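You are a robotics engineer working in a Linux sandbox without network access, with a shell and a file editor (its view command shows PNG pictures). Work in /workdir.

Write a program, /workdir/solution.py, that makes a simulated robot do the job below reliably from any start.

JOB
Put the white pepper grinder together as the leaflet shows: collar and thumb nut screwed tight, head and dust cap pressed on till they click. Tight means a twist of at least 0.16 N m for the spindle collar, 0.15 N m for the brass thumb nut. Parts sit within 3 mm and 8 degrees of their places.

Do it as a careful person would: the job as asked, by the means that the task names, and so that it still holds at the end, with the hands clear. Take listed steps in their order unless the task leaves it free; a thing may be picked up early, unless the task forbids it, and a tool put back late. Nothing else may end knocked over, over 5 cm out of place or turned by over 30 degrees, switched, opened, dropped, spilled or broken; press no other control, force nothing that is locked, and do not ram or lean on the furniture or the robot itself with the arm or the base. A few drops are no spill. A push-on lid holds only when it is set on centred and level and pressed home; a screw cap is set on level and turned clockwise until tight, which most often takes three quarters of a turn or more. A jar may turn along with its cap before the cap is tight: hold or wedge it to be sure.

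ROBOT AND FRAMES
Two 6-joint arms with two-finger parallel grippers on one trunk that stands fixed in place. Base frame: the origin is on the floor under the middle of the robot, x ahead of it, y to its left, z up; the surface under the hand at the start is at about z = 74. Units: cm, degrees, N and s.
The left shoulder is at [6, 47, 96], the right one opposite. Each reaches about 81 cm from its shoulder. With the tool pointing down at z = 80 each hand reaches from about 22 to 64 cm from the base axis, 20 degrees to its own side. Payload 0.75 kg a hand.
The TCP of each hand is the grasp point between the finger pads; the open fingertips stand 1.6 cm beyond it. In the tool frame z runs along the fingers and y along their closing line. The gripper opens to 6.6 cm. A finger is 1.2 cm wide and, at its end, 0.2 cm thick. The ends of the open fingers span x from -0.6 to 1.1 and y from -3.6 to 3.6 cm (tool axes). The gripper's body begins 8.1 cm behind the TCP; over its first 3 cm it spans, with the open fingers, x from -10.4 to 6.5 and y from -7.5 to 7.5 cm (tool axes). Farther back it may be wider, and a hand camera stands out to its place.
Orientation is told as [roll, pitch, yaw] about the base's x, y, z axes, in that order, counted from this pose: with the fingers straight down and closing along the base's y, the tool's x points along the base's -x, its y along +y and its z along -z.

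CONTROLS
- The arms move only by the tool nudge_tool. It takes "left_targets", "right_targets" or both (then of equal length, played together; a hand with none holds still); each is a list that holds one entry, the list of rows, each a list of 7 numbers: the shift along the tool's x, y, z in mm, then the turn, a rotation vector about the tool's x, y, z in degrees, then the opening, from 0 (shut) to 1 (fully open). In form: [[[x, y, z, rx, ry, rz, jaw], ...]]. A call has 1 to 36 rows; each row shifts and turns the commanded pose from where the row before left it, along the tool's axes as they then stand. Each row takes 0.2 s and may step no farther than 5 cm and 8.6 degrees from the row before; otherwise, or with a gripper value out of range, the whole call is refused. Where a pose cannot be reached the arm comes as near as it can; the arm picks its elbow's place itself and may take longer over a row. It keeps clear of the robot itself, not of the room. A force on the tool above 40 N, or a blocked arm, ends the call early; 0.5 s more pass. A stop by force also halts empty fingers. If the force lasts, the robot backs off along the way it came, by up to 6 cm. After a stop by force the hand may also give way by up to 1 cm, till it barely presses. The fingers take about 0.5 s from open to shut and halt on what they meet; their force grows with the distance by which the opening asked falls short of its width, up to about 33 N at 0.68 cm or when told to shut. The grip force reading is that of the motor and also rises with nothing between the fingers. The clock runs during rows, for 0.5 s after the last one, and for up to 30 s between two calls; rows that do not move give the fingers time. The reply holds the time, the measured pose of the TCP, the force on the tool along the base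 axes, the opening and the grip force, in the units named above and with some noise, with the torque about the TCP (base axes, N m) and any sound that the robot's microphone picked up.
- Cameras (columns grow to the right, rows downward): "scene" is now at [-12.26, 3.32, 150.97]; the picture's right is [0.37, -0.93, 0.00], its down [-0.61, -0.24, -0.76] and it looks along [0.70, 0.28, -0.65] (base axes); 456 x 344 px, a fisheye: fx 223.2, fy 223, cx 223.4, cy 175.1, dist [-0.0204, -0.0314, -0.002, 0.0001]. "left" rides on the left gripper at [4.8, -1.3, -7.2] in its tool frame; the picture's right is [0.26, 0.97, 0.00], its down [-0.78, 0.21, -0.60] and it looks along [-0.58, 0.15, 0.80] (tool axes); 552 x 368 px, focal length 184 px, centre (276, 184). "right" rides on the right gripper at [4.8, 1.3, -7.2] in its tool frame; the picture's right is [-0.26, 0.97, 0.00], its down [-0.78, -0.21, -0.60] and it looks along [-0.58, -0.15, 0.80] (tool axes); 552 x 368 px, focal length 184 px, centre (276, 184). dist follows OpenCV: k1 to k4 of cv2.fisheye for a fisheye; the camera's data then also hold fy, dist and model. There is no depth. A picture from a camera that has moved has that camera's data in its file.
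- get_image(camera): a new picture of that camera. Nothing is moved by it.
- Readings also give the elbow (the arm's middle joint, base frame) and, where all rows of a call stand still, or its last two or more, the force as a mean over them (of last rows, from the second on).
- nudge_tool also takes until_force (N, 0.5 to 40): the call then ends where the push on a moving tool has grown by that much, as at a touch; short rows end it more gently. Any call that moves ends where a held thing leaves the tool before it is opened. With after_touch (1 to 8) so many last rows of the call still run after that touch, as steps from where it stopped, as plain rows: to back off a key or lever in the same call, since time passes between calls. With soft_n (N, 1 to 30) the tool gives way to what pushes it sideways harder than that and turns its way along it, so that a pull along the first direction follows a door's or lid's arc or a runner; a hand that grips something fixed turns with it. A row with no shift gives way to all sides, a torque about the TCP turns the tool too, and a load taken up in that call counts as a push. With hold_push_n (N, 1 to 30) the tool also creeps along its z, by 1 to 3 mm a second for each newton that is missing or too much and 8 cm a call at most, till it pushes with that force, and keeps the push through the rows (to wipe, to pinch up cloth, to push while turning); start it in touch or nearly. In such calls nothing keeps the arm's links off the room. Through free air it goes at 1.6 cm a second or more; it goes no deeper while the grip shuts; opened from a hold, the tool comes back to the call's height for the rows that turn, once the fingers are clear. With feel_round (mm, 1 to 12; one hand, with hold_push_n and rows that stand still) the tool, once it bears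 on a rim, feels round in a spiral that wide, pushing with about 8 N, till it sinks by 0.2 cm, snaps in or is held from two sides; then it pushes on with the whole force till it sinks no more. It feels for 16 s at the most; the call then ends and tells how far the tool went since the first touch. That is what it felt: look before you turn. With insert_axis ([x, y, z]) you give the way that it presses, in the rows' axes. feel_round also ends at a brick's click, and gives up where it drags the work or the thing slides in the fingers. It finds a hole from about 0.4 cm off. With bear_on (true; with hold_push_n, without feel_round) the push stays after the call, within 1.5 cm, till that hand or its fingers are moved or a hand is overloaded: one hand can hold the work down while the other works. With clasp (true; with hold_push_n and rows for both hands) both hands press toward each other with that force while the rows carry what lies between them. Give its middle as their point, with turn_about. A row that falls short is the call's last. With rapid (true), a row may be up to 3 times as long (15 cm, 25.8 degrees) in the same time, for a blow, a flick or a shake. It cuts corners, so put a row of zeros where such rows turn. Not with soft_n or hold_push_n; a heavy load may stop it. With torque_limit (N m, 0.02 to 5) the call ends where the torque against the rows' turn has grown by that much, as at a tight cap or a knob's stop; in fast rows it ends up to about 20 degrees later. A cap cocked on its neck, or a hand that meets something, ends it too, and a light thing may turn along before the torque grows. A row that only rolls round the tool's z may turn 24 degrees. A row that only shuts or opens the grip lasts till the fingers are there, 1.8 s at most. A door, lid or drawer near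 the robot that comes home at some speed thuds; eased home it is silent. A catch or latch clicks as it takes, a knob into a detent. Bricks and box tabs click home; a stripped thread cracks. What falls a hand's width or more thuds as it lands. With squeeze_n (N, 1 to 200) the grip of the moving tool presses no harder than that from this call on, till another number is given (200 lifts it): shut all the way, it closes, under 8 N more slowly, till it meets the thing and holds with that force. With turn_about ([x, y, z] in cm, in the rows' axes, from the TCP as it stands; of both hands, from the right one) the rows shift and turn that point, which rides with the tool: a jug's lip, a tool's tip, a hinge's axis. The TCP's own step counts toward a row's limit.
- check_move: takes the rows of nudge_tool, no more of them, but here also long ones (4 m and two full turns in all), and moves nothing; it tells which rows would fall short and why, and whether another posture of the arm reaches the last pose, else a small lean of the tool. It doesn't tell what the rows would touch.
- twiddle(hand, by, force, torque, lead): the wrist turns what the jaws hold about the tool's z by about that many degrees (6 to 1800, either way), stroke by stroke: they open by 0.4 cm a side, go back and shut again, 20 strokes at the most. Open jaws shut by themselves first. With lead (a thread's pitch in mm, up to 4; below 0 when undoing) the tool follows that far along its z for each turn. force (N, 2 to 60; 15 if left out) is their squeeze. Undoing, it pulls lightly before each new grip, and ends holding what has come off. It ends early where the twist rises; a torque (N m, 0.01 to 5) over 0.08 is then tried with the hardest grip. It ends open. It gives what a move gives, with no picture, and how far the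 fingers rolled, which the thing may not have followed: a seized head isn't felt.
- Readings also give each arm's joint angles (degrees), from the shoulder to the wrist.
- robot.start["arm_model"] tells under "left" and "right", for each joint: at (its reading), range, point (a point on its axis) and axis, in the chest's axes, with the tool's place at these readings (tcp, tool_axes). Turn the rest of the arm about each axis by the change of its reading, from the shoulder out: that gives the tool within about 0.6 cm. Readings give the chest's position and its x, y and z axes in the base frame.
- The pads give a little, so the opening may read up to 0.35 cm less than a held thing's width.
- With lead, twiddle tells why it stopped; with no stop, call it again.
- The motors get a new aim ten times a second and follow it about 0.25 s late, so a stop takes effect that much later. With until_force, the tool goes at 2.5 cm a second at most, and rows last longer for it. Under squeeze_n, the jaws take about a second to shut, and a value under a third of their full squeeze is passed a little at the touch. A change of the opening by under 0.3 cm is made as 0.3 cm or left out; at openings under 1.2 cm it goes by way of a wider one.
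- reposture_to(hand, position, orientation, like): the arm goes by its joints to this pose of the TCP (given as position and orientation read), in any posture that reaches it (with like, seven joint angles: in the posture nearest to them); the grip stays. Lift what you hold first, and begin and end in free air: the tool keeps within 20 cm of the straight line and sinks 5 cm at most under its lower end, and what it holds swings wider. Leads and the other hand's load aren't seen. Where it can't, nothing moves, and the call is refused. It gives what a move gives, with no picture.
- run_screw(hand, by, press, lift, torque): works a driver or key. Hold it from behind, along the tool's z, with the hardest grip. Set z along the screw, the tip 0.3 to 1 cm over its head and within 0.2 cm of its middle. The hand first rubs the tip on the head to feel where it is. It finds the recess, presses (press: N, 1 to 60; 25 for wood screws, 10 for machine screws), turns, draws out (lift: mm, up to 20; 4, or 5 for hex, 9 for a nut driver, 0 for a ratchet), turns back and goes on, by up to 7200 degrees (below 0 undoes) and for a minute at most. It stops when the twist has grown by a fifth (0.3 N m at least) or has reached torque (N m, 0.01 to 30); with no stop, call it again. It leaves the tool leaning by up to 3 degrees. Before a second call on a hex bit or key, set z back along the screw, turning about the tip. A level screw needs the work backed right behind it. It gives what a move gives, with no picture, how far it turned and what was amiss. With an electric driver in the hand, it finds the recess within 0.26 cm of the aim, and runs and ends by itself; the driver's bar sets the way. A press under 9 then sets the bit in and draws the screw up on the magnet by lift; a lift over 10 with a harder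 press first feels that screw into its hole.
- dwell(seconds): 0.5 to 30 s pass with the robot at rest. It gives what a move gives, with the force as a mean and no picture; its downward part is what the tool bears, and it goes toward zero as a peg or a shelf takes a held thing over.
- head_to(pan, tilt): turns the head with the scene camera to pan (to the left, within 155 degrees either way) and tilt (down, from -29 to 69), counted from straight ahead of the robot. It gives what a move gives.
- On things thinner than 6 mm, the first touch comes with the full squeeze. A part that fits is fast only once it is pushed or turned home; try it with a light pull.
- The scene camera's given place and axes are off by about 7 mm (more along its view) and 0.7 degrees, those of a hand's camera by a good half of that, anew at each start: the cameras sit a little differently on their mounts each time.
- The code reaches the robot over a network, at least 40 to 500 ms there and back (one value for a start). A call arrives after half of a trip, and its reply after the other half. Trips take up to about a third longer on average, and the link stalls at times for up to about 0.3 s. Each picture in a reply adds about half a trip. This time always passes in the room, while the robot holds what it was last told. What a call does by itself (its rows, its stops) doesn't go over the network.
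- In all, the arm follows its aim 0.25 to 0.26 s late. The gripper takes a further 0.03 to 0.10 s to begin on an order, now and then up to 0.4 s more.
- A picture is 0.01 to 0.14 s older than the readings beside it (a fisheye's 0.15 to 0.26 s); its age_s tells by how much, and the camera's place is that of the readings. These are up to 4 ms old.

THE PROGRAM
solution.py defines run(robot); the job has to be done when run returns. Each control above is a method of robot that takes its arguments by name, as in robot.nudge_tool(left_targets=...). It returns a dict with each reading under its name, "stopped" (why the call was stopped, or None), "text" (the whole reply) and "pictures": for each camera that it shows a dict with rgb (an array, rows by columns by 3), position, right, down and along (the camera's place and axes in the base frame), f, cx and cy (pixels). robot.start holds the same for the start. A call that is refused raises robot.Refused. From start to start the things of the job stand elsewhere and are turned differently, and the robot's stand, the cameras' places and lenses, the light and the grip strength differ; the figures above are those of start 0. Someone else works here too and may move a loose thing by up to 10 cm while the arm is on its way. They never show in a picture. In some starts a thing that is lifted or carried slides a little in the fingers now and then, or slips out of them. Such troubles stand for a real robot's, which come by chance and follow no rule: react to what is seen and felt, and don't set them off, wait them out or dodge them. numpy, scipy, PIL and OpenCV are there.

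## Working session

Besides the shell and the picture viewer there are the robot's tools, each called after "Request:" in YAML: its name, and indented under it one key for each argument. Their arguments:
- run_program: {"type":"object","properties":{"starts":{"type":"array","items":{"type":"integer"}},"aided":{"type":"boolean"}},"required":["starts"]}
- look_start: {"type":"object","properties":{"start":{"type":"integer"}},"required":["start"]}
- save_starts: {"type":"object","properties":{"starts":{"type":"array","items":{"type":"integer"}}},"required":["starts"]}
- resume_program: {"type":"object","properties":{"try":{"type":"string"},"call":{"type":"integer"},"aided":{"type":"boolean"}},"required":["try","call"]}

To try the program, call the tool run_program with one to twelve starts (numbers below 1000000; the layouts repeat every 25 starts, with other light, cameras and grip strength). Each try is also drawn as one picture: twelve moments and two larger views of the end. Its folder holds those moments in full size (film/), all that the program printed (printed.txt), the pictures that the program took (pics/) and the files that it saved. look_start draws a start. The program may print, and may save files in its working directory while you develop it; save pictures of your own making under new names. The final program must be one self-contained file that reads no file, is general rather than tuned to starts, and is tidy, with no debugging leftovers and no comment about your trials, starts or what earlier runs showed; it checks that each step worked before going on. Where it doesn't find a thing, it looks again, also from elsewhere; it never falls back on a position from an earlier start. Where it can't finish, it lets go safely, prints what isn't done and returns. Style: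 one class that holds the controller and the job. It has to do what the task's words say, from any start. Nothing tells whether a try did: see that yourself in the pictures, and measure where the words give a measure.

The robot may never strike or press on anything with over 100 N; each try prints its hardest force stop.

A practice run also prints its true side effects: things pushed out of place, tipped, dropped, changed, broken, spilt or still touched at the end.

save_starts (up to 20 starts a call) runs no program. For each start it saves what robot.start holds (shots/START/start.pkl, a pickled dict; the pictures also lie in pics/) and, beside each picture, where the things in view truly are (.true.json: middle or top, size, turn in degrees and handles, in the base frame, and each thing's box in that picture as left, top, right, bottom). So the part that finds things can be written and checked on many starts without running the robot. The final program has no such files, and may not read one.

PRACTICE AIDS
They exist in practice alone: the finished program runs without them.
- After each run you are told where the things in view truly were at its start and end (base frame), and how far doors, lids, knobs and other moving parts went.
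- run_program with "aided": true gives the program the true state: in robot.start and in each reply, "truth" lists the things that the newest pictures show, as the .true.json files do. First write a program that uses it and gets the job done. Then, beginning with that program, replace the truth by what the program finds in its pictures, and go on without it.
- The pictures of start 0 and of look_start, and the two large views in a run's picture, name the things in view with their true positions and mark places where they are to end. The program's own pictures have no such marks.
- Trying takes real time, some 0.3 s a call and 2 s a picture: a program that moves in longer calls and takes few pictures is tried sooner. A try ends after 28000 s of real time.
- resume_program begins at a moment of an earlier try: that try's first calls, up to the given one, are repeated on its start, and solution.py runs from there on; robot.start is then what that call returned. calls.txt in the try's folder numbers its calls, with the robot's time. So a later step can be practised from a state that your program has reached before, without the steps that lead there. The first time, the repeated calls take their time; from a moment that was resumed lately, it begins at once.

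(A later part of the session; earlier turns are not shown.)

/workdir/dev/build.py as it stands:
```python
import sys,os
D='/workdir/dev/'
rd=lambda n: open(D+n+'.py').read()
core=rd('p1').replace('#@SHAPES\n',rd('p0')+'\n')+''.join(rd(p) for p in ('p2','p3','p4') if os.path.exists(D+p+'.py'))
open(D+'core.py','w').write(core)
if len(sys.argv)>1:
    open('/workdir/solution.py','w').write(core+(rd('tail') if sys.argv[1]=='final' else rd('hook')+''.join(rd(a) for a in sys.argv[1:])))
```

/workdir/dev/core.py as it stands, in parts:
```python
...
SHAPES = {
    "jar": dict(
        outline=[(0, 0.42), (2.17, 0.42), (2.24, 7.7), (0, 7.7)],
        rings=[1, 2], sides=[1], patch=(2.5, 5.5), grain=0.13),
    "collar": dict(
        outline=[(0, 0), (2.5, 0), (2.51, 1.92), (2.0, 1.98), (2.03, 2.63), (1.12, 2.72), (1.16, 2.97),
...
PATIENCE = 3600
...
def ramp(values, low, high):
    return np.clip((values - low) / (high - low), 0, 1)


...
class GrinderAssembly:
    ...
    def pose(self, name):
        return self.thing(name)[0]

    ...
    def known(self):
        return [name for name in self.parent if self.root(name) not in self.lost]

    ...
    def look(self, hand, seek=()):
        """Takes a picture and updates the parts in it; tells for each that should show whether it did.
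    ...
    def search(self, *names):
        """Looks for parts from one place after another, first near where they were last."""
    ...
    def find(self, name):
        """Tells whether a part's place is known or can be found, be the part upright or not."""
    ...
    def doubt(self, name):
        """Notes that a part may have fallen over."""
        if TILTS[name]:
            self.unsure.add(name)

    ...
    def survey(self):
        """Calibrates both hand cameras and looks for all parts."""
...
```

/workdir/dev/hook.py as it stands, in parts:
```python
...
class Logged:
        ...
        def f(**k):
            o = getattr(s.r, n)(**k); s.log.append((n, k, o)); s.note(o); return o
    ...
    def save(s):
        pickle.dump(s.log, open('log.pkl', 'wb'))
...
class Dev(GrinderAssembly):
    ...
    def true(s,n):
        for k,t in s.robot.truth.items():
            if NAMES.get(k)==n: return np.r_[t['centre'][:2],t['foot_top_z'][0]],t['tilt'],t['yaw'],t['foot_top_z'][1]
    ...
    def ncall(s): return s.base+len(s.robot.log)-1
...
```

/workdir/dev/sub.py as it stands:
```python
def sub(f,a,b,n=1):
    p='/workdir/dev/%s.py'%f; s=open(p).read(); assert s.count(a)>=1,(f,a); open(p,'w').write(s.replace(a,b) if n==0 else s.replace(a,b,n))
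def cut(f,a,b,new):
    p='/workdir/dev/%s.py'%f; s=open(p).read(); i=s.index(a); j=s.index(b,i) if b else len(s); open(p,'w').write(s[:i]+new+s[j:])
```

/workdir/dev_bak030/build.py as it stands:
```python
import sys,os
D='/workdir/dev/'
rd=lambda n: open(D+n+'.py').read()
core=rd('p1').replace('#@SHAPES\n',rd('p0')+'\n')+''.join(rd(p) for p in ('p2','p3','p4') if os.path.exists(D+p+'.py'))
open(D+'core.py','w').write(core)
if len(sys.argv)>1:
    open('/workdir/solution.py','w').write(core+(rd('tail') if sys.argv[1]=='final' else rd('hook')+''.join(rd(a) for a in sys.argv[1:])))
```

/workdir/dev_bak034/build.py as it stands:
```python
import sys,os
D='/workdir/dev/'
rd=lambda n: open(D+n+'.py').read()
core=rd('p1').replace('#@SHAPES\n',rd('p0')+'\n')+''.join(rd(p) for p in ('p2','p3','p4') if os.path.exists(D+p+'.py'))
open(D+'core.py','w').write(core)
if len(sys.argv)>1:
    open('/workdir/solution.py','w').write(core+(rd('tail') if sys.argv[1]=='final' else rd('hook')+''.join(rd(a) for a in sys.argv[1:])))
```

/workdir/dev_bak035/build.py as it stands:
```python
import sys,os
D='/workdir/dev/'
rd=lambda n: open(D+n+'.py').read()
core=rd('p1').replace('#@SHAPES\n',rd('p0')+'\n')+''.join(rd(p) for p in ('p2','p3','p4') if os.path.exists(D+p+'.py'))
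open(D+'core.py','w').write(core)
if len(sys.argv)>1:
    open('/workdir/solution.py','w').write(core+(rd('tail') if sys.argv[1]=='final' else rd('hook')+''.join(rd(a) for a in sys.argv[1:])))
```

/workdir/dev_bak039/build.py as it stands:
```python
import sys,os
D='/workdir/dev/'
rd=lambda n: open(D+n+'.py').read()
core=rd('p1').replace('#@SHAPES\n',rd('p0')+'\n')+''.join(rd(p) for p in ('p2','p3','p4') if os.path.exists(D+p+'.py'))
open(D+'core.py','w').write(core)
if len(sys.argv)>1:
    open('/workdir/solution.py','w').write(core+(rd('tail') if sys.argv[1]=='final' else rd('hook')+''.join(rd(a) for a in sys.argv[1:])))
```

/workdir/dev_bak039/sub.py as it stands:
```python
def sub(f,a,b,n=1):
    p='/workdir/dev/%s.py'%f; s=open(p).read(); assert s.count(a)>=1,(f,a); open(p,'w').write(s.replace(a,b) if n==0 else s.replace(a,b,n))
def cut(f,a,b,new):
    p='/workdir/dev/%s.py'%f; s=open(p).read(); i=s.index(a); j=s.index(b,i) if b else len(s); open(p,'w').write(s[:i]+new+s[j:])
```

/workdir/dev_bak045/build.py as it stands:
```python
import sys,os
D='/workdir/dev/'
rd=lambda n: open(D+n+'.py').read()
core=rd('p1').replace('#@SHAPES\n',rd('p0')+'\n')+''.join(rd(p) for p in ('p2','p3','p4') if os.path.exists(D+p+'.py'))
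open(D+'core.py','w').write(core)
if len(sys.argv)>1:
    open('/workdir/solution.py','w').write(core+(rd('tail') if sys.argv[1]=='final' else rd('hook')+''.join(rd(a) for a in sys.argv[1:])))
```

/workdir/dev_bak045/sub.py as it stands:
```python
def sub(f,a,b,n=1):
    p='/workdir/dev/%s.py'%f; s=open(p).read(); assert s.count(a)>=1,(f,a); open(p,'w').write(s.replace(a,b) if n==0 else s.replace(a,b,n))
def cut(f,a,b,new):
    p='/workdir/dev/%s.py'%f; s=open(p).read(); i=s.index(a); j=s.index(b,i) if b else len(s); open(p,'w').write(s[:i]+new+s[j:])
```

View /tmp/m.png

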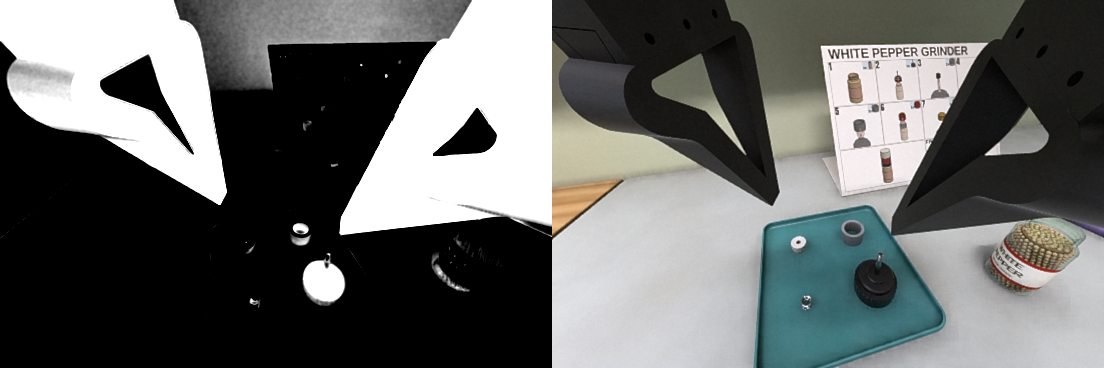

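```bash
cd /workdir; cat > /tmp/t7.py <<'E'
import glob,re,numpy as np,collections
S=collections.defaultdict(list)
for r in sorted(glob.glob('/workdir/runs/0[34]*_start*')):
    b=r.split('/')[-1]
    if b[:3] not in('033','034','039','042','044','046','045'): continue
    for l in open(r+'/trace.txt'):
        m=re.match(r'c(\d+) spot (\w+) ([-\d.]+) \[(.*?)\] \(array\(\[(.*?)\]\), (\d+)\)',l)
        if m and int(m[1])<(60 if b!='046_start330' else 20):
            p=np.array(m[4].split(),float); t=np.array(m[5].split(','),float)
            S[m[2],np.linalg.norm((p-t)[:2])<2.5].append((float(m[3]),b,m[1]))
for n in 'jar collar spring cone ring head nut cap'.split():
    a=sorted(S[n,True]); f=sorted(S[n,False])[::-1]
    print(n,'true',len(a),[x[0] for x in a[:14]],'med',a[len(a)//2][0]); print('   false',len(f),[x[0] for x in f[:10]],f[:2])
E
python /tmp/t7.py
```

```text
jar true 67 [0.02, 0.03, 0.03, 0.09, 0.09, 0.12, 0.14, 0.17, 0.17, 0.19, 0.2, 0.2, 0.23, 0.25] med 0.34
   false 54 [0.16, 0.15, 0.12, 0.1, 0.09, 0.08, 0.08, 0.07, 0.06, 0.06] [(0.16, '034_start180', '9'), (0.15, '046_start330', '9')]
collar true 67 [0.09, 0.13, 0.18, 0.2, 0.2, 0.21, 0.27, 0.29, 0.3, 0.31, 0.31, 0.32, 0.32, 0.33] med 0.39
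   false 7 [0.07, 0.06, 0.05, 0.04, 0.04, 0.03, 0.0] [(0.07, '042_start280', '24'), (0.06, '044_start305', '24')]
spring true 61 [0.2, 0.21, 0.24, 0.25, 0.29, 0.29, 0.29, 0.31, 0.31, 0.31, 0.32, 0.32, 0.33, 0.34] med 0.38
   false 6 [0.11, 0.09, 0.08, 0.05, 0.04, 0.02] [(0.11, '034_start176', '12'), (0.09, '042_start283', '12')]
cone true 59 [0.37, 0.37, 0.41, 0.41, 0.41, 0.42, 0.43, 0.43, 0.44, 0.44, 0.44, 0.46, 0.46, 0.46] med 0.51
   false 0 [] []
ring true 59 [0.36, 0.37, 0.4, 0.43, 0.44, 0.44, 0.44, 0.44, 0.45, 0.46, 0.46, 0.46, 0.47, 0.47] med 0.55
   false 0 [] []
head true 63 [0.22, 0.23, 0.23, 0.25, 0.3, 0.31, 0.33, 0.34, 0.35, 0.36, 0.36, 0.36, 0.37, 0.37] med 0.45
   false 6 [0.24, 0.22, 0.18, 0.18, 0.17, 0.02] [(0.24, '045_start327', '9'), (0.22, '034_start177', '9')]
nut true 59 [0.31, 0.34, 0.35, 0.35, 0.36, 0.36, 0.36, 0.37, 0.37, 0.37, 0.37, 0.37, 0.38, 0.38] med 0.42
   false 8 [0.03, 0.01, 0.01, 0.01, 0.01, 0.0, 0.0, 0.0] [(0.03, '039_start261', '9'), (0.01, '042_start303', '9')]
cap true 75 [0.04, 0.04, 0.05, 0.07, 0.07, 0.09, 0.1, 0.12, 0.12, 0.14, 0.15, 0.18, 0.2, 0.21] med 0.44
   false 84 [0.27, 0.15, 0.13, 0.11, 0.1, 0.09, 0.09, 0.09, 0.08, 0.07] [(0.27, '046_start330', '9'), (0.15, '034_start180', '9')]
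```

```bash
cd /workdir; cat > /tmp/e.py <<'E'
from sub import sub,cut
sub('p0','{"jar": 0.16, "spring": 0.22}','{"jar": 0.16, "collar": 0.15, "spring": 0.22}')
sub('p2','''        # The other parts are as grey as the table''','''        if name == "cap":
            grey *= ramp(bright, 40, 60)
        # The other parts are as grey as the table''')
cut('p3','    def find(self, name):','    def doubt(','''    def find(self, name):
        """Tells whether a part's place is known or can be found.

        It is sought upright, then as it may have fallen, and at last also at the places
        of the other loose parts, in case it has been taken for one of them.
        """
        if self.reading["time"] > PATIENCE:
            raise RuntimeError("the job has taken too long")
        self.search(name)
        if name not in self.known():
            self.doubt(name)
            self.decoys.clear()
            self.search(name)
        if name not in self.known():
            self.unsure.discard(name)
            self.lost |= {other for other in self.known() if other != "jar" and not self.parent[other]}
            self.search(name)
        return name in self.known()

''')
sub('p3','''            self.look(hand, seek=missing)''','''            self.look(hand, seek=sorted(missing, key=lambda name: name not in names))''')
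E
PYTHONPATH=$PYTHONPATH:/workdir/dev python /tmp/e.py; cat > dev/x42.py <<'E'
def run(robot):
    r = Logged(robot); g = Dev(r); sc={}
    sp=g.spot
    def spot(v,n,ground=None):
        o=sp(v,n,ground); sc[n]=o[0]; return o
    g.spot=spot
    try:
        g.survey(); out=[]
        for n in SHAPES:
            t=g.true(n); d=np.linalg.norm((g.pose(n)[:3,3]-t[0])[:2]) if n in g.known() and t else 99
            out.append('%s %.2f%s'%(n,sc[n],' WRONG %.1f'%d if d>2 else ''))
        print('calls',g.ncall(),*out)
    finally:
        r.log=[(n,k,{a:b for a,b in o.items() if a!='pictures'}) for i,(n,k,o) in enumerate(r.log)]; r.save()
E
python dev/build.py x42
```

```text
(no output)
```

Request:
run_program:
  starts: [330,353,354,355,356,357,358,359,360,361,362,375]
  aided: true

```text
start 330: the program crashed; ended at 16 s after 8 calls; force stops 0; side effects: none; picture: runs/047_start330/film.png
truly, at the start (base frame, cm): white pepper jar middle [48.8, 2.8, 78.8], turned 168.0 degrees; cone burr middle [60.2, 28.9, 75.2], turned 89.0 degrees; ring burr middle [60.1, 20.4, 75.5], turned 89.0 degrees; spindle collar middle [52.1, 20.5, 77.7], turned 89.0 degrees; grinder head middle [52.2, -23.0, 76.2], turned 103.0 degrees; brass thumb nut middle [57.9, -30.4, 75.1], turned 103.0 degrees; dust cap middle [60.4, -21.1, 75.9], turned 103.0 degrees; teal tray middle [56.1, 24.4, 74.7], turned -91.0 degrees; purple tray middle [56.9, -26.0, 74.7], turned -77.0 degrees
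truly, at the end (base frame, cm): white pepper jar middle [48.8, 2.8, 78.8], turned 168.0 degrees; coil spring middle [52.2, 29.0, 74.9], turned 89.0 degrees; cone burr middle [60.2, 28.9, 75.2], turned 89.0 degrees; ring burr middle [60.1, 20.4, 75.5], turned 89.0 degrees; spindle collar middle [52.1, 20.5, 77.7], turned 89.0 degrees; grinder head middle [52.2, -23.0, 76.2], turned 103.0 degrees; brass thumb nut middle [57.9, -30.4, 75.1], turned 103.0 degrees; dust cap middle [60.4, -21.1, 75.9], turned 103.0 degrees; teal tray middle [56.1, 24.4, 74.7], turned -91.0 degrees; purple tray middle [56.9, -26.0, 74.7], turned -77.0 degrees; leaflet middle [80.2, -2.4, 87.3], turned -90.0 degrees
Traceback (most recent call last):
  File "solution.py", line 1978, in run
    g.survey(); out=[]
    ~~~~~~~~^^
  File "solution.py", line 1765, in survey
    self.search(*SHAPES)
    ~~~~~~~~~~~^^^^^^^^^
  File "solution.py", line 1115, in search
    self.look(hand, seek=sorted(missing, key=lambda name: name not in names))
    ~~~~~~~~~^^^^^^^^^^^^^^^^^^^^^^^^^^^^^^^^^^^^^^^^^^^^^^^^^^^^^^^^^^^^^^^^
  File "solution.py", line 1888, in look
    d=s.snap(); f=super().look(hand,seek); s.shot(s.view); s.keep(d,hand,seek,f,sys._getframe(1).f_code.co_name,sys._getframe(2).f_code.co_name)
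  File "solution.py", line 1886, in snap
    return pickle.dumps({k:v for k,v in s.__dict__.items() if k not in('robot','solid','rims','finger','view','snaps')})
           ~~~~~~~~~~~~^^^^^^^^^^^^^^^^^^^^^^^^^^^^^^^^^^^^^^^^^^^^^^^^^^^^^^^^^^^^^^^^^^^^^^^^^^^^^^^^^^^^^^^^^^^^^^^^^
AttributeError: Can't get local object 'run.<locals>.spot'

start 353: the program crashed; ended at 15 s after 8 calls; force stops 0; side effects: none; picture: runs/047_start353/film.png
truly, at the start (base frame, cm): white pepper jar middle [50.1, 9.2, 78.8], turned 85.0 degrees; cone burr middle [61.9, 36.1, 75.2], turned 72.0 degrees; ring burr middle [59.3, 28.0, 75.5], turned 72.0 degrees; spindle collar middle [51.7, 30.4, 77.7], turned 72.0 degrees; grinder head middle [50.5, -12.4, 76.2], turned 88.0 degrees; brass thumb nut middle [54.1, -21.0, 75.1], turned 88.0 degrees; dust cap middle [59.0, -12.7, 75.9], turned 88.0 degrees; purple tray middle [54.3, -16.5, 74.7], turned -92.0 degrees
truly, at the end (base frame, cm): white pepper jar middle [50.1, 9.2, 78.8], turned 85.0 degrees; coil spring middle [54.3, 38.5, 74.9], turned 72.0 degrees; cone burr middle [61.9, 36.1, 75.2], turned 72.0 degrees; ring burr middle [59.3, 28.0, 75.5], turned 72.0 degrees; spindle collar middle [51.7, 30.4, 77.7], turned 72.0 degrees; grinder head middle [50.5, -12.4, 76.2], turned 88.0 degrees; brass thumb nut middle [54.1, -21.0, 75.1], turned 88.0 degrees; dust cap middle [59.0, -12.7, 75.9], turned 88.0 degrees; teal tray middle [56.7, 33.0, 74.7], turned -108.0 degrees; purple tray middle [54.3, -16.5, 74.7], turned -92.0 degrees; leaflet middle [81.0, 8.8, 87.3], turned -90.0 degrees
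Traceback (most recent call last):
  File "solution.py", line 1978, in run
    g.survey(); out=[]
    ~~~~~~~~^^
  File "solution.py", line 1765, in survey
    self.search(*SHAPES)
    ~~~~~~~~~~~^^^^^^^^^
  File "solution.py", line 1115, in search
    self.look(hand, seek=sorted(missing, key=lambda name: name not in names))
    ~~~~~~~~~^^^^^^^^^^^^^^^^^^^^^^^^^^^^^^^^^^^^^^^^^^^^^^^^^^^^^^^^^^^^^^^^
  File "solution.py", line 1888, in look
    d=s.snap(); f=super().look(hand,seek); s.shot(s.view); s.keep(d,hand,seek,f,sys._getframe(1).f_code.co_name,sys._getframe(2).f_code.co_name)
  File "solution.py", line 1886, in snap
    return pickle.dumps({k:v for k,v in s.__dict__.items() if k not in('robot','solid','rims','finger','view','snaps')})
           ~~~~~~~~~~~~^^^^^^^^^^^^^^^^^^^^^^^^^^^^^^^^^^^^^^^^^^^^^^^^^^^^^^^^^^^^^^^^^^^^^^^^^^^^^^^^^^^^^^^^^^^^^^^^^
AttributeError: Can't get local object 'run.<locals>.spot'

start 354: the program crashed; ended at 15 s after 8 calls; force stops 0; side effects: none; picture: runs/047_start354/film.png
truly, at the start (base frame, cm): white pepper jar middle [54.6, -4.8, 78.8], turned 180.0 degrees; coil spring middle [51.2, 23.6, 74.9], turned 92.0 degrees; cone burr middle [59.2, 23.9, 75.2], turned 92.0 degrees; ring burr middle [59.5, 15.4, 75.5], turned 92.0 degrees; spindle collar middle [51.5, 15.1, 77.7], turned 92.0 degrees; grinder head middle [50.0, -25.4, 76.2], turned 101.0 degrees; brass thumb nut middle [55.5, -33.1, 75.1], turned 101.0 degrees; dust cap middle [58.4, -23.9, 75.9], turned 101.0 degrees; purple tray middle [54.7, -28.6, 74.7], turned -79.0 degrees; teal tray middle [55.4, 19.2, 74.7], turned -88.0 degrees
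truly, at the end (base frame, cm): white pepper jar middle [54.6, -4.8, 78.8], turned 180.0 degrees; coil spring middle [51.2, 23.6, 74.9], turned 92.0 degrees; cone burr middle [59.2, 23.9, 75.2], turned 92.0 degrees; ring burr middle [59.5, 15.4, 75.5], turned 92.0 degrees; spindle collar middle [51.5, 15.1, 77.7], turned 92.0 degrees; grinder head middle [50.0, -25.4, 76.2], turned 101.0 degrees; brass thumb nut middle [55.5, -33.1, 75.1], turned 101.0 degrees; dust cap middle [58.4, -23.9, 75.9], turned 101.0 degrees; teal tray middle [55.4, 19.2, 74.7], turned -88.0 degrees; purple tray middle [54.7, -28.6, 74.7], turned -79.0 degrees; leaflet middle [79.1, -14.2, 87.3], turned -91.0 degrees
Traceback (most recent call last):
  File "solution.py", line 1978, in run
    g.survey(); out=[]
    ~~~~~~~~^^
  File "solution.py", line 1765, in survey
    self.search(*SHAPES)
    ~~~~~~~~~~~^^^^^^^^^
  File "solution.py", line 1115, in search
    self.look(hand, seek=sorted(missing, key=lambda name: name not in names))
    ~~~~~~~~~^^^^^^^^^^^^^^^^^^^^^^^^^^^^^^^^^^^^^^^^^^^^^^^^^^^^^^^^^^^^^^^^
  File "solution.py", line 1888, in look
    d=s.snap(); f=super().look(hand,seek); s.shot(s.view); s.keep(d,hand,seek,f,sys._getframe(1).f_code.co_name,sys._getframe(2).f_code.co_name)
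  File "solution.py", line 1886, in snap
    return pickle.dumps({k:v for k,v in s.__dict__.items() if k not in('robot','solid','rims','finger','view','snaps')})
           ~~~~~~~~~~~~^^^^^^^^^^^^^^^^^^^^^^^^^^^^^^^^^^^^^^^^^^^^^^^^^^^^^^^^^^^^^^^^^^^^^^^^^^^^^^^^^^^^^^^^^^^^^^^^^
AttributeError: Can't get local object 'run.<locals>.spot'

start 355: the program crashed; ended at 14 s after 8 calls; force stops 0; side effects: none; picture: runs/047_start355/film.png
truly, at the start (base frame, cm): white pepper jar middle [48.8, 2.8, 78.8], turned 168.0 degrees; cone burr middle [60.2, 28.9, 75.2], turned 89.0 degrees; ring burr middle [60.1, 20.4, 75.5], turned 89.0 degrees; spindle collar middle [52.1, 20.5, 77.7], turned 89.0 degrees; grinder head middle [52.2, -23.0, 76.2], turned 103.0 degrees; dust cap middle [60.4, -21.1, 75.9], turned 103.0 degrees; teal tray middle [56.1, 24.4, 74.7], turned -91.0 degrees
truly, at the end (base frame, cm): white pepper jar middle [48.8, 2.8, 78.8], turned 168.0 degrees; coil spring middle [52.2, 29.0, 74.9], turned 89.0 degrees; cone burr middle [60.2, 28.9, 75.2], turned 89.0 degrees; ring burr middle [60.1, 20.4, 75.5], turned 89.0 degrees; spindle collar middle [52.1, 20.5, 77.7], turned 89.0 degrees; grinder head middle [52.2, -23.0, 76.2], turned 103.0 degrees; brass thumb nut middle [57.9, -30.4, 75.1], turned 103.0 degrees; dust cap middle [60.4, -21.1, 75.9], turned 103.0 degrees; teal tray middle [56.1, 24.4, 74.7], turned -91.0 degrees; purple tray middle [56.9, -26.0, 74.7], turned -77.0 degrees; leaflet middle [80.2, -2.4, 87.3], turned -90.0 degrees
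Traceback (most recent call last):
  File "solution.py", line 1978, in run
    g.survey(); out=[]
    ~~~~~~~~^^
  File "solution.py", line 1765, in survey
    self.search(*SHAPES)
    ~~~~~~~~~~~^^^^^^^^^
  File "solution.py", line 1115, in search
    self.look(hand, seek=sorted(missing, key=lambda name: name not in names))
    ~~~~~~~~~^^^^^^^^^^^^^^^^^^^^^^^^^^^^^^^^^^^^^^^^^^^^^^^^^^^^^^^^^^^^^^^^
  File "solution.py", line 1888, in look
    d=s.snap(); f=super().look(hand,seek); s.shot(s.view); s.keep(d,hand,seek,f,sys._getframe(1).f_code.co_name,sys._getframe(2).f_code.co_name)
  File "solution.py", line 1886, in snap
    return pickle.dumps({k:v for k,v in s.__dict__.items() if k not in('robot','solid','rims','finger','view','snaps')})
           ~~~~~~~~~~~~^^^^^^^^^^^^^^^^^^^^^^^^^^^^^^^^^^^^^^^^^^^^^^^^^^^^^^^^^^^^^^^^^^^^^^^^^^^^^^^^^^^^^^^^^^^^^^^^^
AttributeError: Can't get local object 'run.<locals>.spot'

start 356: the program crashed; ended at 15 s after 8 calls; force stops 0; side effects: none; picture: runs/047_start356/film.png
truly, at the start (base frame, cm): white pepper jar middle [49.6, 8.9, 78.8], turned -19.0 degrees; cone burr middle [60.2, 35.4, 75.2], turned 85.0 degrees; ring burr middle [59.4, 27.0, 75.5], turned 85.0 degrees; spindle collar middle [51.5, 27.6, 77.7], turned 85.0 degrees; grinder head middle [51.8, -13.6, 76.2], turned 95.0 degrees; brass thumb nut middle [56.5, -21.7, 75.1], turned 95.0 degrees; dust cap middle [60.2, -12.8, 75.9], turned 95.0 degrees; purple tray middle [56.1, -17.2, 74.7], turned -85.0 degrees; teal tray middle [55.8, 31.3, 74.7], turned -95.0 degrees
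truly, at the end (base frame, cm): white pepper jar middle [49.6, 8.9, 78.8], turned -19.0 degrees; coil spring middle [52.2, 36.1, 74.9], turned 85.0 degrees; cone burr middle [60.2, 35.4, 75.2], turned 85.0 degrees; ring burr middle [59.4, 27.0, 75.5], turned 85.0 degrees; spindle collar middle [51.5, 27.6, 77.7], turned 85.0 degrees; grinder head middle [51.8, -13.6, 76.2], turned 95.0 degrees; brass thumb nut middle [56.5, -21.7, 75.1], turned 95.0 degrees; dust cap middle [60.2, -12.8, 75.9], turned 95.0 degrees; teal tray middle [55.8, 31.3, 74.7], turned -95.0 degrees; purple tray middle [56.1, -17.2, 74.7], turned -85.0 degrees; leaflet middle [80.8, -1.5, 87.3], turned -93.0 degrees
Traceback (most recent call last):
  File "solution.py", line 1978, in run
    g.survey(); out=[]
    ~~~~~~~~^^
  File "solution.py", line 1765, in survey
    self.search(*SHAPES)
    ~~~~~~~~~~~^^^^^^^^^
  File "solution.py", line 1115, in search
    self.look(hand, seek=sorted(missing, key=lambda name: name not in names))
    ~~~~~~~~~^^^^^^^^^^^^^^^^^^^^^^^^^^^^^^^^^^^^^^^^^^^^^^^^^^^^^^^^^^^^^^^^
  File "solution.py", line 1888, in look
    d=s.snap(); f=super().look(hand,seek); s.shot(s.view); s.keep(d,hand,seek,f,sys._getframe(1).f_code.co_name,sys._getframe(2).f_code.co_name)
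  File "solution.py", line 1886, in snap
    return pickle.dumps({k:v for k,v in s.__dict__.items() if k not in('robot','solid','rims','finger','view','snaps')})
           ~~~~~~~~~~~~^^^^^^^^^^^^^^^^^^^^^^^^^^^^^^^^^^^^^^^^^^^^^^^^^^^^^^^^^^^^^^^^^^^^^^^^^^^^^^^^^^^^^^^^^^^^^^^^^
AttributeError: Can't get local object 'run.<locals>.spot'

start 357: the program crashed; ended at 15 s after 8 calls; force stops 0; side effects: none; picture: runs/047_start357/film.png
truly, at the start (base frame, cm): white pepper jar middle [55.7, 3.5, 78.8], turned 169.0 degrees; cone burr middle [61.4, 27.6, 75.2], turned 76.0 degrees; ring burr middle [59.3, 19.3, 75.5], turned 76.0 degrees; spindle collar middle [51.5, 21.3, 77.7], turned 76.0 degrees; grinder head middle [50.3, -22.7, 76.2], turned 91.0 degrees; brass thumb nut middle [54.4, -31.2, 75.1], turned 91.0 degrees; dust cap middle [58.8, -22.6, 75.9], turned 91.0 degrees; teal tray middle [56.4, 24.2, 74.7], turned -104.0 degrees
truly, at the end (base frame, cm): white pepper jar middle [55.7, 3.5, 78.8], turned 169.0 degrees; coil spring middle [53.7, 29.6, 74.9], turned 76.0 degrees; cone burr middle [61.4, 27.6, 75.2], turned 76.0 degrees; ring burr middle [59.3, 19.3, 75.5], turned 76.0 degrees; spindle collar middle [51.5, 21.3, 77.7], turned 76.0 degrees; grinder head middle [50.3, -22.7, 76.2], turned 91.0 degrees; brass thumb nut middle [54.4, -31.2, 75.1], turned 91.0 degrees; dust cap middle [58.8, -22.6, 75.9], turned 91.0 degrees; teal tray middle [56.4, 24.2, 74.7], turned -104.0 degrees; purple tray middle [54.3, -26.7, 74.7], turned -89.0 degrees; leaflet middle [81.3, -6.0, 87.3], turned -88.0 degrees
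Traceback (most recent call last):
  File "solution.py", line 1978, in run
    g.survey(); out=[]
    ~~~~~~~~^^
  File "solution.py", line 1765, in survey
    self.search(*SHAPES)
    ~~~~~~~~~~~^^^^^^^^^
  File "solution.py", line 1115, in search
    self.look(hand, seek=sorted(missing, key=lambda name: name not in names))
    ~~~~~~~~~^^^^^^^^^^^^^^^^^^^^^^^^^^^^^^^^^^^^^^^^^^^^^^^^^^^^^^^^^^^^^^^^
  File "solution.py", line 1888, in look
    d=s.snap(); f=super().look(hand,seek); s.shot(s.view); s.keep(d,hand,seek,f,sys._getframe(1).f_code.co_name,sys._getframe(2).f_code.co_name)
  File "solution.py", line 1886, in snap
    return pickle.dumps({k:v for k,v in s.__dict__.items() if k not in('robot','solid','rims','finger','view','snaps')})
           ~~~~~~~~~~~~^^^^^^^^^^^^^^^^^^^^^^^^^^^^^^^^^^^^^^^^^^^^^^^^^^^^^^^^^^^^^^^^^^^^^^^^^^^^^^^^^^^^^^^^^^^^^^^^^
AttributeError: Can't get local object 'run.<locals>.spot'

start 358: the program crashed; ended at 14 s after 8 calls; force stops 0; side effects: none; picture: runs/047_start358/film.png
truly, at the start (base frame, cm): white pepper jar middle [57.3, -2.9, 78.8], turned -79.0 degrees; coil spring middle [52.7, 35.3, 74.9], turned 76.0 degrees; cone burr middle [60.5, 33.4, 75.2], turned 76.0 degrees; ring burr middle [58.5, 25.1, 75.5], turned 76.0 degrees; spindle collar middle [50.7, 27.1, 77.7], turned 76.0 degrees; grinder head middle [50.6, -17.0, 76.2], turned 93.0 degrees; brass thumb nut middle [55.0, -25.2, 75.1], turned 93.0 degrees; dust cap middle [59.1, -16.5, 75.9], turned 93.0 degrees; teal tray middle [55.5, 30.0, 74.7], turned -104.0 degrees; purple tray middle [54.8, -20.7, 74.7], turned -87.0 degrees
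truly, at the end (base frame, cm): white pepper jar middle [57.3, -2.9, 78.8], turned -79.0 degrees; coil spring middle [52.7, 35.3, 74.9], turned 76.0 degrees; cone burr middle [60.5, 33.4, 75.2], turned 76.0 degrees; ring burr middle [58.5, 25.1, 75.5], turned 76.0 degrees; spindle collar middle [50.7, 27.1, 77.7], turned 76.0 degrees; grinder head middle [50.6, -17.0, 76.2], turned 93.0 degrees; brass thumb nut middle [55.0, -25.2, 75.1], turned 93.0 degrees; dust cap middle [59.1, -16.5, 75.9], turned 93.0 degrees; teal tray middle [55.5, 30.0, 74.7], turned -104.0 degrees; purple tray middle [54.8, -20.7, 74.7], turned -87.0 degrees; leaflet middle [81.7, 4.5, 87.3], turned -93.0 degrees
Traceback (most recent call last):
  File "solution.py", line 1978, in run
    g.survey(); out=[]
    ~~~~~~~~^^
  File "solution.py", line 1765, in survey
    self.search(*SHAPES)
    ~~~~~~~~~~~^^^^^^^^^
  File "solution.py", line 1115, in search
    self.look(hand, seek=sorted(missing, key=lambda name: name not in names))
    ~~~~~~~~~^^^^^^^^^^^^^^^^^^^^^^^^^^^^^^^^^^^^^^^^^^^^^^^^^^^^^^^^^^^^^^^^
  File "solution.py", line 1888, in look
    d=s.snap(); f=super().look(hand,seek); s.shot(s.view); s.keep(d,hand,seek,f,sys._getframe(1).f_code.co_name,sys._getframe(2).f_code.co_name)
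  File "solution.py", line 1886, in snap
    return pickle.dumps({k:v for k,v in s.__dict__.items() if k not in('robot','solid','rims','finger','view','snaps')})
           ~~~~~~~~~~~~^^^^^^^^^^^^^^^^^^^^^^^^^^^^^^^^^^^^^^^^^^^^^^^^^^^^^^^^^^^^^^^^^^^^^^^^^^^^^^^^^^^^^^^^^^^^^^^^^
AttributeError: Can't get local object 'run.<locals>.spot'

start 359: the program crashed; ended at 14 s after 8 calls; force stops 0; side effects: none; picture: runs/047_start359/film.png
truly, at the start (base frame, cm): white pepper jar middle [57.1, -0.7, 78.8], turned -96.0 degrees; cone burr middle [62.0, 36.8, 75.2], turned 65.0 degrees; ring burr middle [58.3, 29.1, 75.5], turned 65.0 degrees; spindle collar middle [51.1, 32.6, 77.7], turned 65.0 degrees; grinder head middle [52.0, -12.9, 76.2], turned 92.0 degrees; brass thumb nut middle [56.4, -21.2, 75.1], turned 92.0 degrees; dust cap middle [60.5, -12.5, 75.9], turned 92.0 degrees; purple tray middle [56.2, -16.7, 74.7], turned -88.0 degrees
truly, at the end (base frame, cm): white pepper jar middle [57.1, -0.7, 78.8], turned -96.0 degrees; coil spring middle [54.8, 40.3, 74.9], turned 65.0 degrees; cone burr middle [62.0, 36.8, 75.2], turned 65.0 degrees; ring burr middle [58.3, 29.1, 75.5], turned 65.0 degrees; spindle collar middle [51.1, 32.6, 77.7], turned 65.0 degrees; grinder head middle [52.0, -12.9, 76.2], turned 92.0 degrees; brass thumb nut middle [56.4, -21.2, 75.1], turned 92.0 degrees; dust cap middle [60.5, -12.5, 75.9], turned 92.0 degrees; teal tray middle [56.4, 34.5, 74.7], turned -115.0 degrees; purple tray middle [56.2, -16.7, 74.7], turned -88.0 degrees; leaflet middle [81.9, 6.2, 87.3], turned -88.0 degrees
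Traceback (most recent call last):
  File "solution.py", line 1978, in run
    g.survey(); out=[]
    ~~~~~~~~^^
  File "solution.py", line 1765, in survey
    self.search(*SHAPES)
    ~~~~~~~~~~~^^^^^^^^^
  File "solution.py", line 1115, in search
    self.look(hand, seek=sorted(missing, key=lambda name: name not in names))
    ~~~~~~~~~^^^^^^^^^^^^^^^^^^^^^^^^^^^^^^^^^^^^^^^^^^^^^^^^^^^^^^^^^^^^^^^^
  File "solution.py", line 1888, in look
    d=s.snap(); f=super().look(hand,seek); s.shot(s.view); s.keep(d,hand,seek,f,sys._getframe(1).f_code.co_name,sys._getframe(2).f_code.co_name)
  File "solution.py", line 1886, in snap
    return pickle.dumps({k:v for k,v in s.__dict__.items() if k not in('robot','solid','rims','finger','view','snaps')})
           ~~~~~~~~~~~~^^^^^^^^^^^^^^^^^^^^^^^^^^^^^^^^^^^^^^^^^^^^^^^^^^^^^^^^^^^^^^^^^^^^^^^^^^^^^^^^^^^^^^^^^^^^^^^^^
AttributeError: Can't get local object 'run.<locals>.spot'

start 360: the program crashed; ended at 15 s after 8 calls; force stops 0; side effects: none; picture: runs/047_start360/film.png
truly, at the start (base frame, cm): white pepper jar middle [61.0, 8.2, 78.8], turned 67.0 degrees; coil spring middle [52.7, 36.4, 74.9], turned 82.0 degrees; cone burr middle [60.6, 35.3, 75.2], turned 82.0 degrees; ring burr middle [59.4, 26.9, 75.5], turned 82.0 degrees; spindle collar middle [51.5, 28.0, 77.7], turned 82.0 degrees; grinder head middle [52.3, -9.6, 76.2], turned 73.0 degrees; brass thumb nut middle [53.7, -18.9, 75.1], turned 73.0 degrees; dust cap middle [60.5, -12.1, 75.9], turned 73.0 degrees; teal tray middle [56.0, 31.4, 74.7], turned -98.0 degrees; purple tray middle [55.0, -14.6, 74.7], turned -107.0 degrees
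truly, at the end (base frame, cm): white pepper jar middle [61.0, 8.2, 78.8], turned 67.0 degrees; coil spring middle [52.7, 36.4, 74.9], turned 82.0 degrees; cone burr middle [60.6, 35.3, 75.2], turned 82.0 degrees; ring burr middle [59.4, 26.9, 75.5], turned 82.0 degrees; spindle collar middle [51.5, 28.0, 77.7], turned 82.0 degrees; grinder head middle [52.3, -9.6, 76.2], turned 73.0 degrees; brass thumb nut middle [53.7, -18.9, 75.1], turned 73.0 degrees; dust cap middle [60.5, -12.1, 75.9], turned 73.0 degrees; teal tray middle [56.0, 31.4, 74.7], turned -98.0 degrees; purple tray middle [55.0, -14.6, 74.7], turned -107.0 degrees; leaflet middle [81.3, 7.9, 87.3], turned -88.0 degrees
Traceback (most recent call last):
  File "solution.py", line 1978, in run
    g.survey(); out=[]
    ~~~~~~~~^^
  File "solution.py", line 1765, in survey
    self.search(*SHAPES)
    ~~~~~~~~~~~^^^^^^^^^
  File "solution.py", line 1115, in search
    self.look(hand, seek=sorted(missing, key=lambda name: name not in names))
    ~~~~~~~~~^^^^^^^^^^^^^^^^^^^^^^^^^^^^^^^^^^^^^^^^^^^^^^^^^^^^^^^^^^^^^^^^
  File "solution.py", line 1888, in look
    d=s.snap(); f=super().look(hand,seek); s.shot(s.view); s.keep(d,hand,seek,f,sys._getframe(1).f_code.co_name,sys._getframe(2).f_code.co_name)
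  File "solution.py", line 1886, in snap
    return pickle.dumps({k:v for k,v in s.__dict__.items() if k not in('robot','solid','rims','finger','view','snaps')})
           ~~~~~~~~~~~~^^^^^^^^^^^^^^^^^^^^^^^^^^^^^^^^^^^^^^^^^^^^^^^^^^^^^^^^^^^^^^^^^^^^^^^^^^^^^^^^^^^^^^^^^^^^^^^^^
AttributeError: Can't get local object 'run.<locals>.spot'

start 361: the program crashed; ended at 14 s after 8 calls; force stops 0; side effects: none; picture: runs/047_start361/film.png
truly, at the start (base frame, cm): white pepper jar middle [58.5, 12.7, 78.8], turned 124.0 degrees; coil spring middle [55.0, 38.8, 74.9], turned 68.0 degrees; cone burr middle [62.4, 35.9, 75.2], turned 68.0 degrees; ring burr middle [59.3, 28.0, 75.5], turned 68.0 degrees; spindle collar middle [51.8, 30.9, 77.7], turned 68.0 degrees; grinder head middle [52.0, -13.4, 76.2], turned 96.0 degrees; brass thumb nut middle [56.9, -21.4, 75.1], turned 96.0 degrees; dust cap middle [60.5, -12.5, 75.9], turned 96.0 degrees; purple tray middle [56.4, -17.0, 74.7], turned -84.0 degrees; teal tray middle [57.0, 33.2, 74.7], turned -112.0 degrees
truly, at the end (base frame, cm): white pepper jar middle [58.5, 12.7, 78.8], turned 124.0 degrees; coil spring middle [55.0, 38.8, 74.9], turned 68.0 degrees; cone burr middle [62.4, 35.9, 75.2], turned 68.0 degrees; ring burr middle [59.3, 28.0, 75.5], turned 68.0 degrees; spindle collar middle [51.8, 30.9, 77.7], turned 68.0 degrees; grinder head middle [52.0, -13.4, 76.2], turned 96.0 degrees; brass thumb nut middle [56.9, -21.4, 75.1], turned 96.0 degrees; dust cap middle [60.5, -12.5, 75.9], turned 96.0 degrees; teal tray middle [57.0, 33.2, 74.7], turned -112.0 degrees; purple tray middle [56.4, -17.0, 74.7], turned -84.0 degrees; leaflet middle [82.3, 9.7, 87.3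], turned -90.0 degrees
Traceback (most recent call last):
  File "solution.py", line 1978, in run
    g.survey(); out=[]
    ~~~~~~~~^^
  File "solution.py", line 1765, in survey
    self.search(*SHAPES)
    ~~~~~~~~~~~^^^^^^^^^
  File "solution.py", line 1115, in search
    self.look(hand, seek=sorted(missing, key=lambda name: name not in names))
    ~~~~~~~~~^^^^^^^^^^^^^^^^^^^^^^^^^^^^^^^^^^^^^^^^^^^^^^^^^^^^^^^^^^^^^^^^
  File "solution.py", line 1888, in look
    d=s.snap(); f=super().look(hand,seek); s.shot(s.view); s.keep(d,hand,seek,f,sys._getframe(1).f_code.co_name,sys._getframe(2).f_code.co_name)
  File "solution.py", line 1886, in snap
    return pickle.dumps({k:v for k,v in s.__dict__.items() if k not in('robot','solid','rims','finger','view','snaps')})
           ~~~~~~~~~~~~^^^^^^^^^^^^^^^^^^^^^^^^^^^^^^^^^^^^^^^^^^^^^^^^^^^^^^^^^^^^^^^^^^^^^^^^^^^^^^^^^^^^^^^^^^^^^^^^^
AttributeError: Can't get local object 'run.<locals>.spot'

start 362: the program crashed; ended at 14 s after 8 calls; force stops 0; side effects: none; picture: runs/047_start362/film.png
truly, at the start (base frame, cm): white pepper jar middle [62.0, 6.7, 78.8], turned 139.0 degrees; coil spring middle [51.8, 28.9, 74.9], turned 88.0 degrees; cone burr middle [59.8, 28.7, 75.2], turned 88.0 degrees; ring burr middle [59.5, 20.2, 75.5], turned 88.0 degrees; spindle collar middle [51.5, 20.4, 77.7], turned 88.0 degrees; grinder head middle [51.6, -23.2, 76.2], turned 91.0 degrees; brass thumb nut middle [55.8, -31.6, 75.1], turned 91.0 degrees; dust cap middle [60.1, -23.0, 75.9], turned 91.0 degrees; teal tray middle [55.7, 24.3, 74.7], turned -92.0 degrees
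truly, at the end (base frame, cm): white pepper jar middle [62.0, 6.7, 78.8], turned 139.0 degrees; coil spring middle [51.8, 28.9, 74.9], turned 88.0 degrees; cone burr middle [59.8, 28.7, 75.2], turned 88.0 degrees; ring burr middle [59.5, 20.2, 75.5], turned 88.0 degrees; spindle collar middle [51.5, 20.4, 77.7], turned 88.0 degrees; grinder head middle [51.6, -23.2, 76.2], turned 91.0 degrees; brass thumb nut middle [55.8, -31.6, 75.1], turned 91.0 degrees; dust cap middle [60.1, -23.0, 75.9], turned 91.0 degrees; teal tray middle [55.7, 24.3, 74.7], turned -92.0 degrees; purple tray middle [55.7, -27.1, 74.7], turned -89.0 degrees; leaflet middle [81.3, -6.8, 87.3], turned -89.0 degrees
Traceback (most recent call last):
  File "solution.py", line 1978, in run
    g.survey(); out=[]
    ~~~~~~~~^^
  File "solution.py", line 1765, in survey
    self.search(*SHAPES)
    ~~~~~~~~~~~^^^^^^^^^
  File "solution.py", line 1115, in search
    self.look(hand, seek=sorted(missing, key=lambda name: name not in names))
    ~~~~~~~~~^^^^^^^^^^^^^^^^^^^^^^^^^^^^^^^^^^^^^^^^^^^^^^^^^^^^^^^^^^^^^^^^
  File "solution.py", line 1888, in look
    d=s.snap(); f=super().look(hand,seek); s.shot(s.view); s.keep(d,hand,seek,f,sys._getframe(1).f_code.co_name,sys._getframe(2).f_code.co_name)
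  File "solution.py", line 1886, in snap
    return pickle.dumps({k:v for k,v in s.__dict__.items() if k not in('robot','solid','rims','finger','view','snaps')})
           ~~~~~~~~~~~~^^^^^^^^^^^^^^^^^^^^^^^^^^^^^^^^^^^^^^^^^^^^^^^^^^^^^^^^^^^^^^^^^^^^^^^^^^^^^^^^^^^^^^^^^^^^^^^^^
AttributeError: Can't get local object 'run.<locals>.spot'

start 375: the program crashed; ended at 15 s after 8 calls; force stops 0; side effects: none; picture: runs/047_start375/film.png
truly, at the start (base frame, cm): white pepper jar middle [47.6, -5.7, 78.8], turned 24.0 degrees; coil spring middle [54.1, 26.9, 74.9], turned 74.0 degrees; cone burr middle [61.8, 24.7, 75.2], turned 74.0 degrees; ring burr middle [59.4, 16.5, 75.5], turned 74.0 degrees; spindle collar middle [51.8, 18.7, 77.7], turned 74.0 degrees; grinder head middle [54.3, -23.6, 76.2], turned 105.0 degrees; brass thumb nut middle [60.3, -30.8, 75.1], turned 105.0 degrees; dust cap middle [62.5, -21.4, 75.9], turned 105.0 degrees; purple tray middle [59.2, -26.4, 74.7], turned -75.0 degrees; teal tray middle [56.7, 21.4, 74.7], turned -106.0 degrees
truly, at the end (base frame, cm): white pepper jar middle [47.6, -5.7, 78.8], turned 24.0 degrees; coil spring middle [54.1, 26.9, 74.9], turned 74.0 degrees; cone burr middle [61.8, 24.7, 75.2], turned 74.0 degrees; ring burr middle [59.4, 16.5, 75.5], turned 74.0 degrees; spindle collar middle [51.8, 18.7, 77.7], turned 74.0 degrees; grinder head middle [54.3, -23.6, 76.2], turned 105.0 degrees; brass thumb nut middle [60.3, -30.8, 75.1], turned 105.0 degrees; dust cap middle [62.5, -21.4, 75.9], turned 105.0 degrees; teal tray middle [56.7, 21.4, 74.7], turned -106.0 degrees; purple tray middle [59.2, -26.4, 74.7], turned -75.0 degrees
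Traceback (most recent call last):
  File "solution.py", line 1978, in run
    g.survey(); out=[]
    ~~~~~~~~^^
  File "solution.py", line 1765, in survey
    self.search(*SHAPES)
    ~~~~~~~~~~~^^^^^^^^^
  File "solution.py", line 1115, in search
    self.look(hand, seek=sorted(missing, key=lambda name: name not in names))
    ~~~~~~~~~^^^^^^^^^^^^^^^^^^^^^^^^^^^^^^^^^^^^^^^^^^^^^^^^^^^^^^^^^^^^^^^^
  File "solution.py", line 1888, in look
    d=s.snap(); f=super().look(hand,seek); s.shot(s.view); s.keep(d,hand,seek,f,sys._getframe(1).f_code.co_name,sys._getframe(2).f_code.co_name)
  File "solution.py", line 1886, in snap
    return pickle.dumps({k:v for k,v in s.__dict__.items() if k not in('robot','solid','rims','finger','view','snaps')})
           ~~~~~~~~~~~~^^^^^^^^^^^^^^^^^^^^^^^^^^^^^^^^^^^^^^^^^^^^^^^^^^^^^^^^^^^^^^^^^^^^^^^^^^^^^^^^^^^^^^^^^^^^^^^^^
AttributeError: Can't get local object 'run.<locals>.spot'
```

```bash
cd /workdir; cat > dev/x42.py <<'E'
sc={}
class X(Dev):
    def spot(s,v,n,ground=None):
        o=super().spot(v,n,ground); sc[n]=o[0]; return o
def run(robot):
    r = Logged(robot); g = X(r)
    try:
        g.survey(); out=[]
        for n in SHAPES:
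            t=g.true(n); d=np.linalg.norm((g.pose(n)[:3,3]-t[0])[:2]) if n in g.known() and t else 99
            out.append('%s %.2f%s'%(n,sc[n],' WRONG %.1f'%d if d>2 else ''))
        print('calls',g.ncall(),*out)
    except Exception as e: print('EXC',repr(e))
    finally:
        r.log=[(n,k,{a:b for a,b in o.items() if a!='pictures'}) for i,(n,k,o) in enumerate(r.log)]; r.save()
E
python dev/build.py x42
```

```text
(no output)
```

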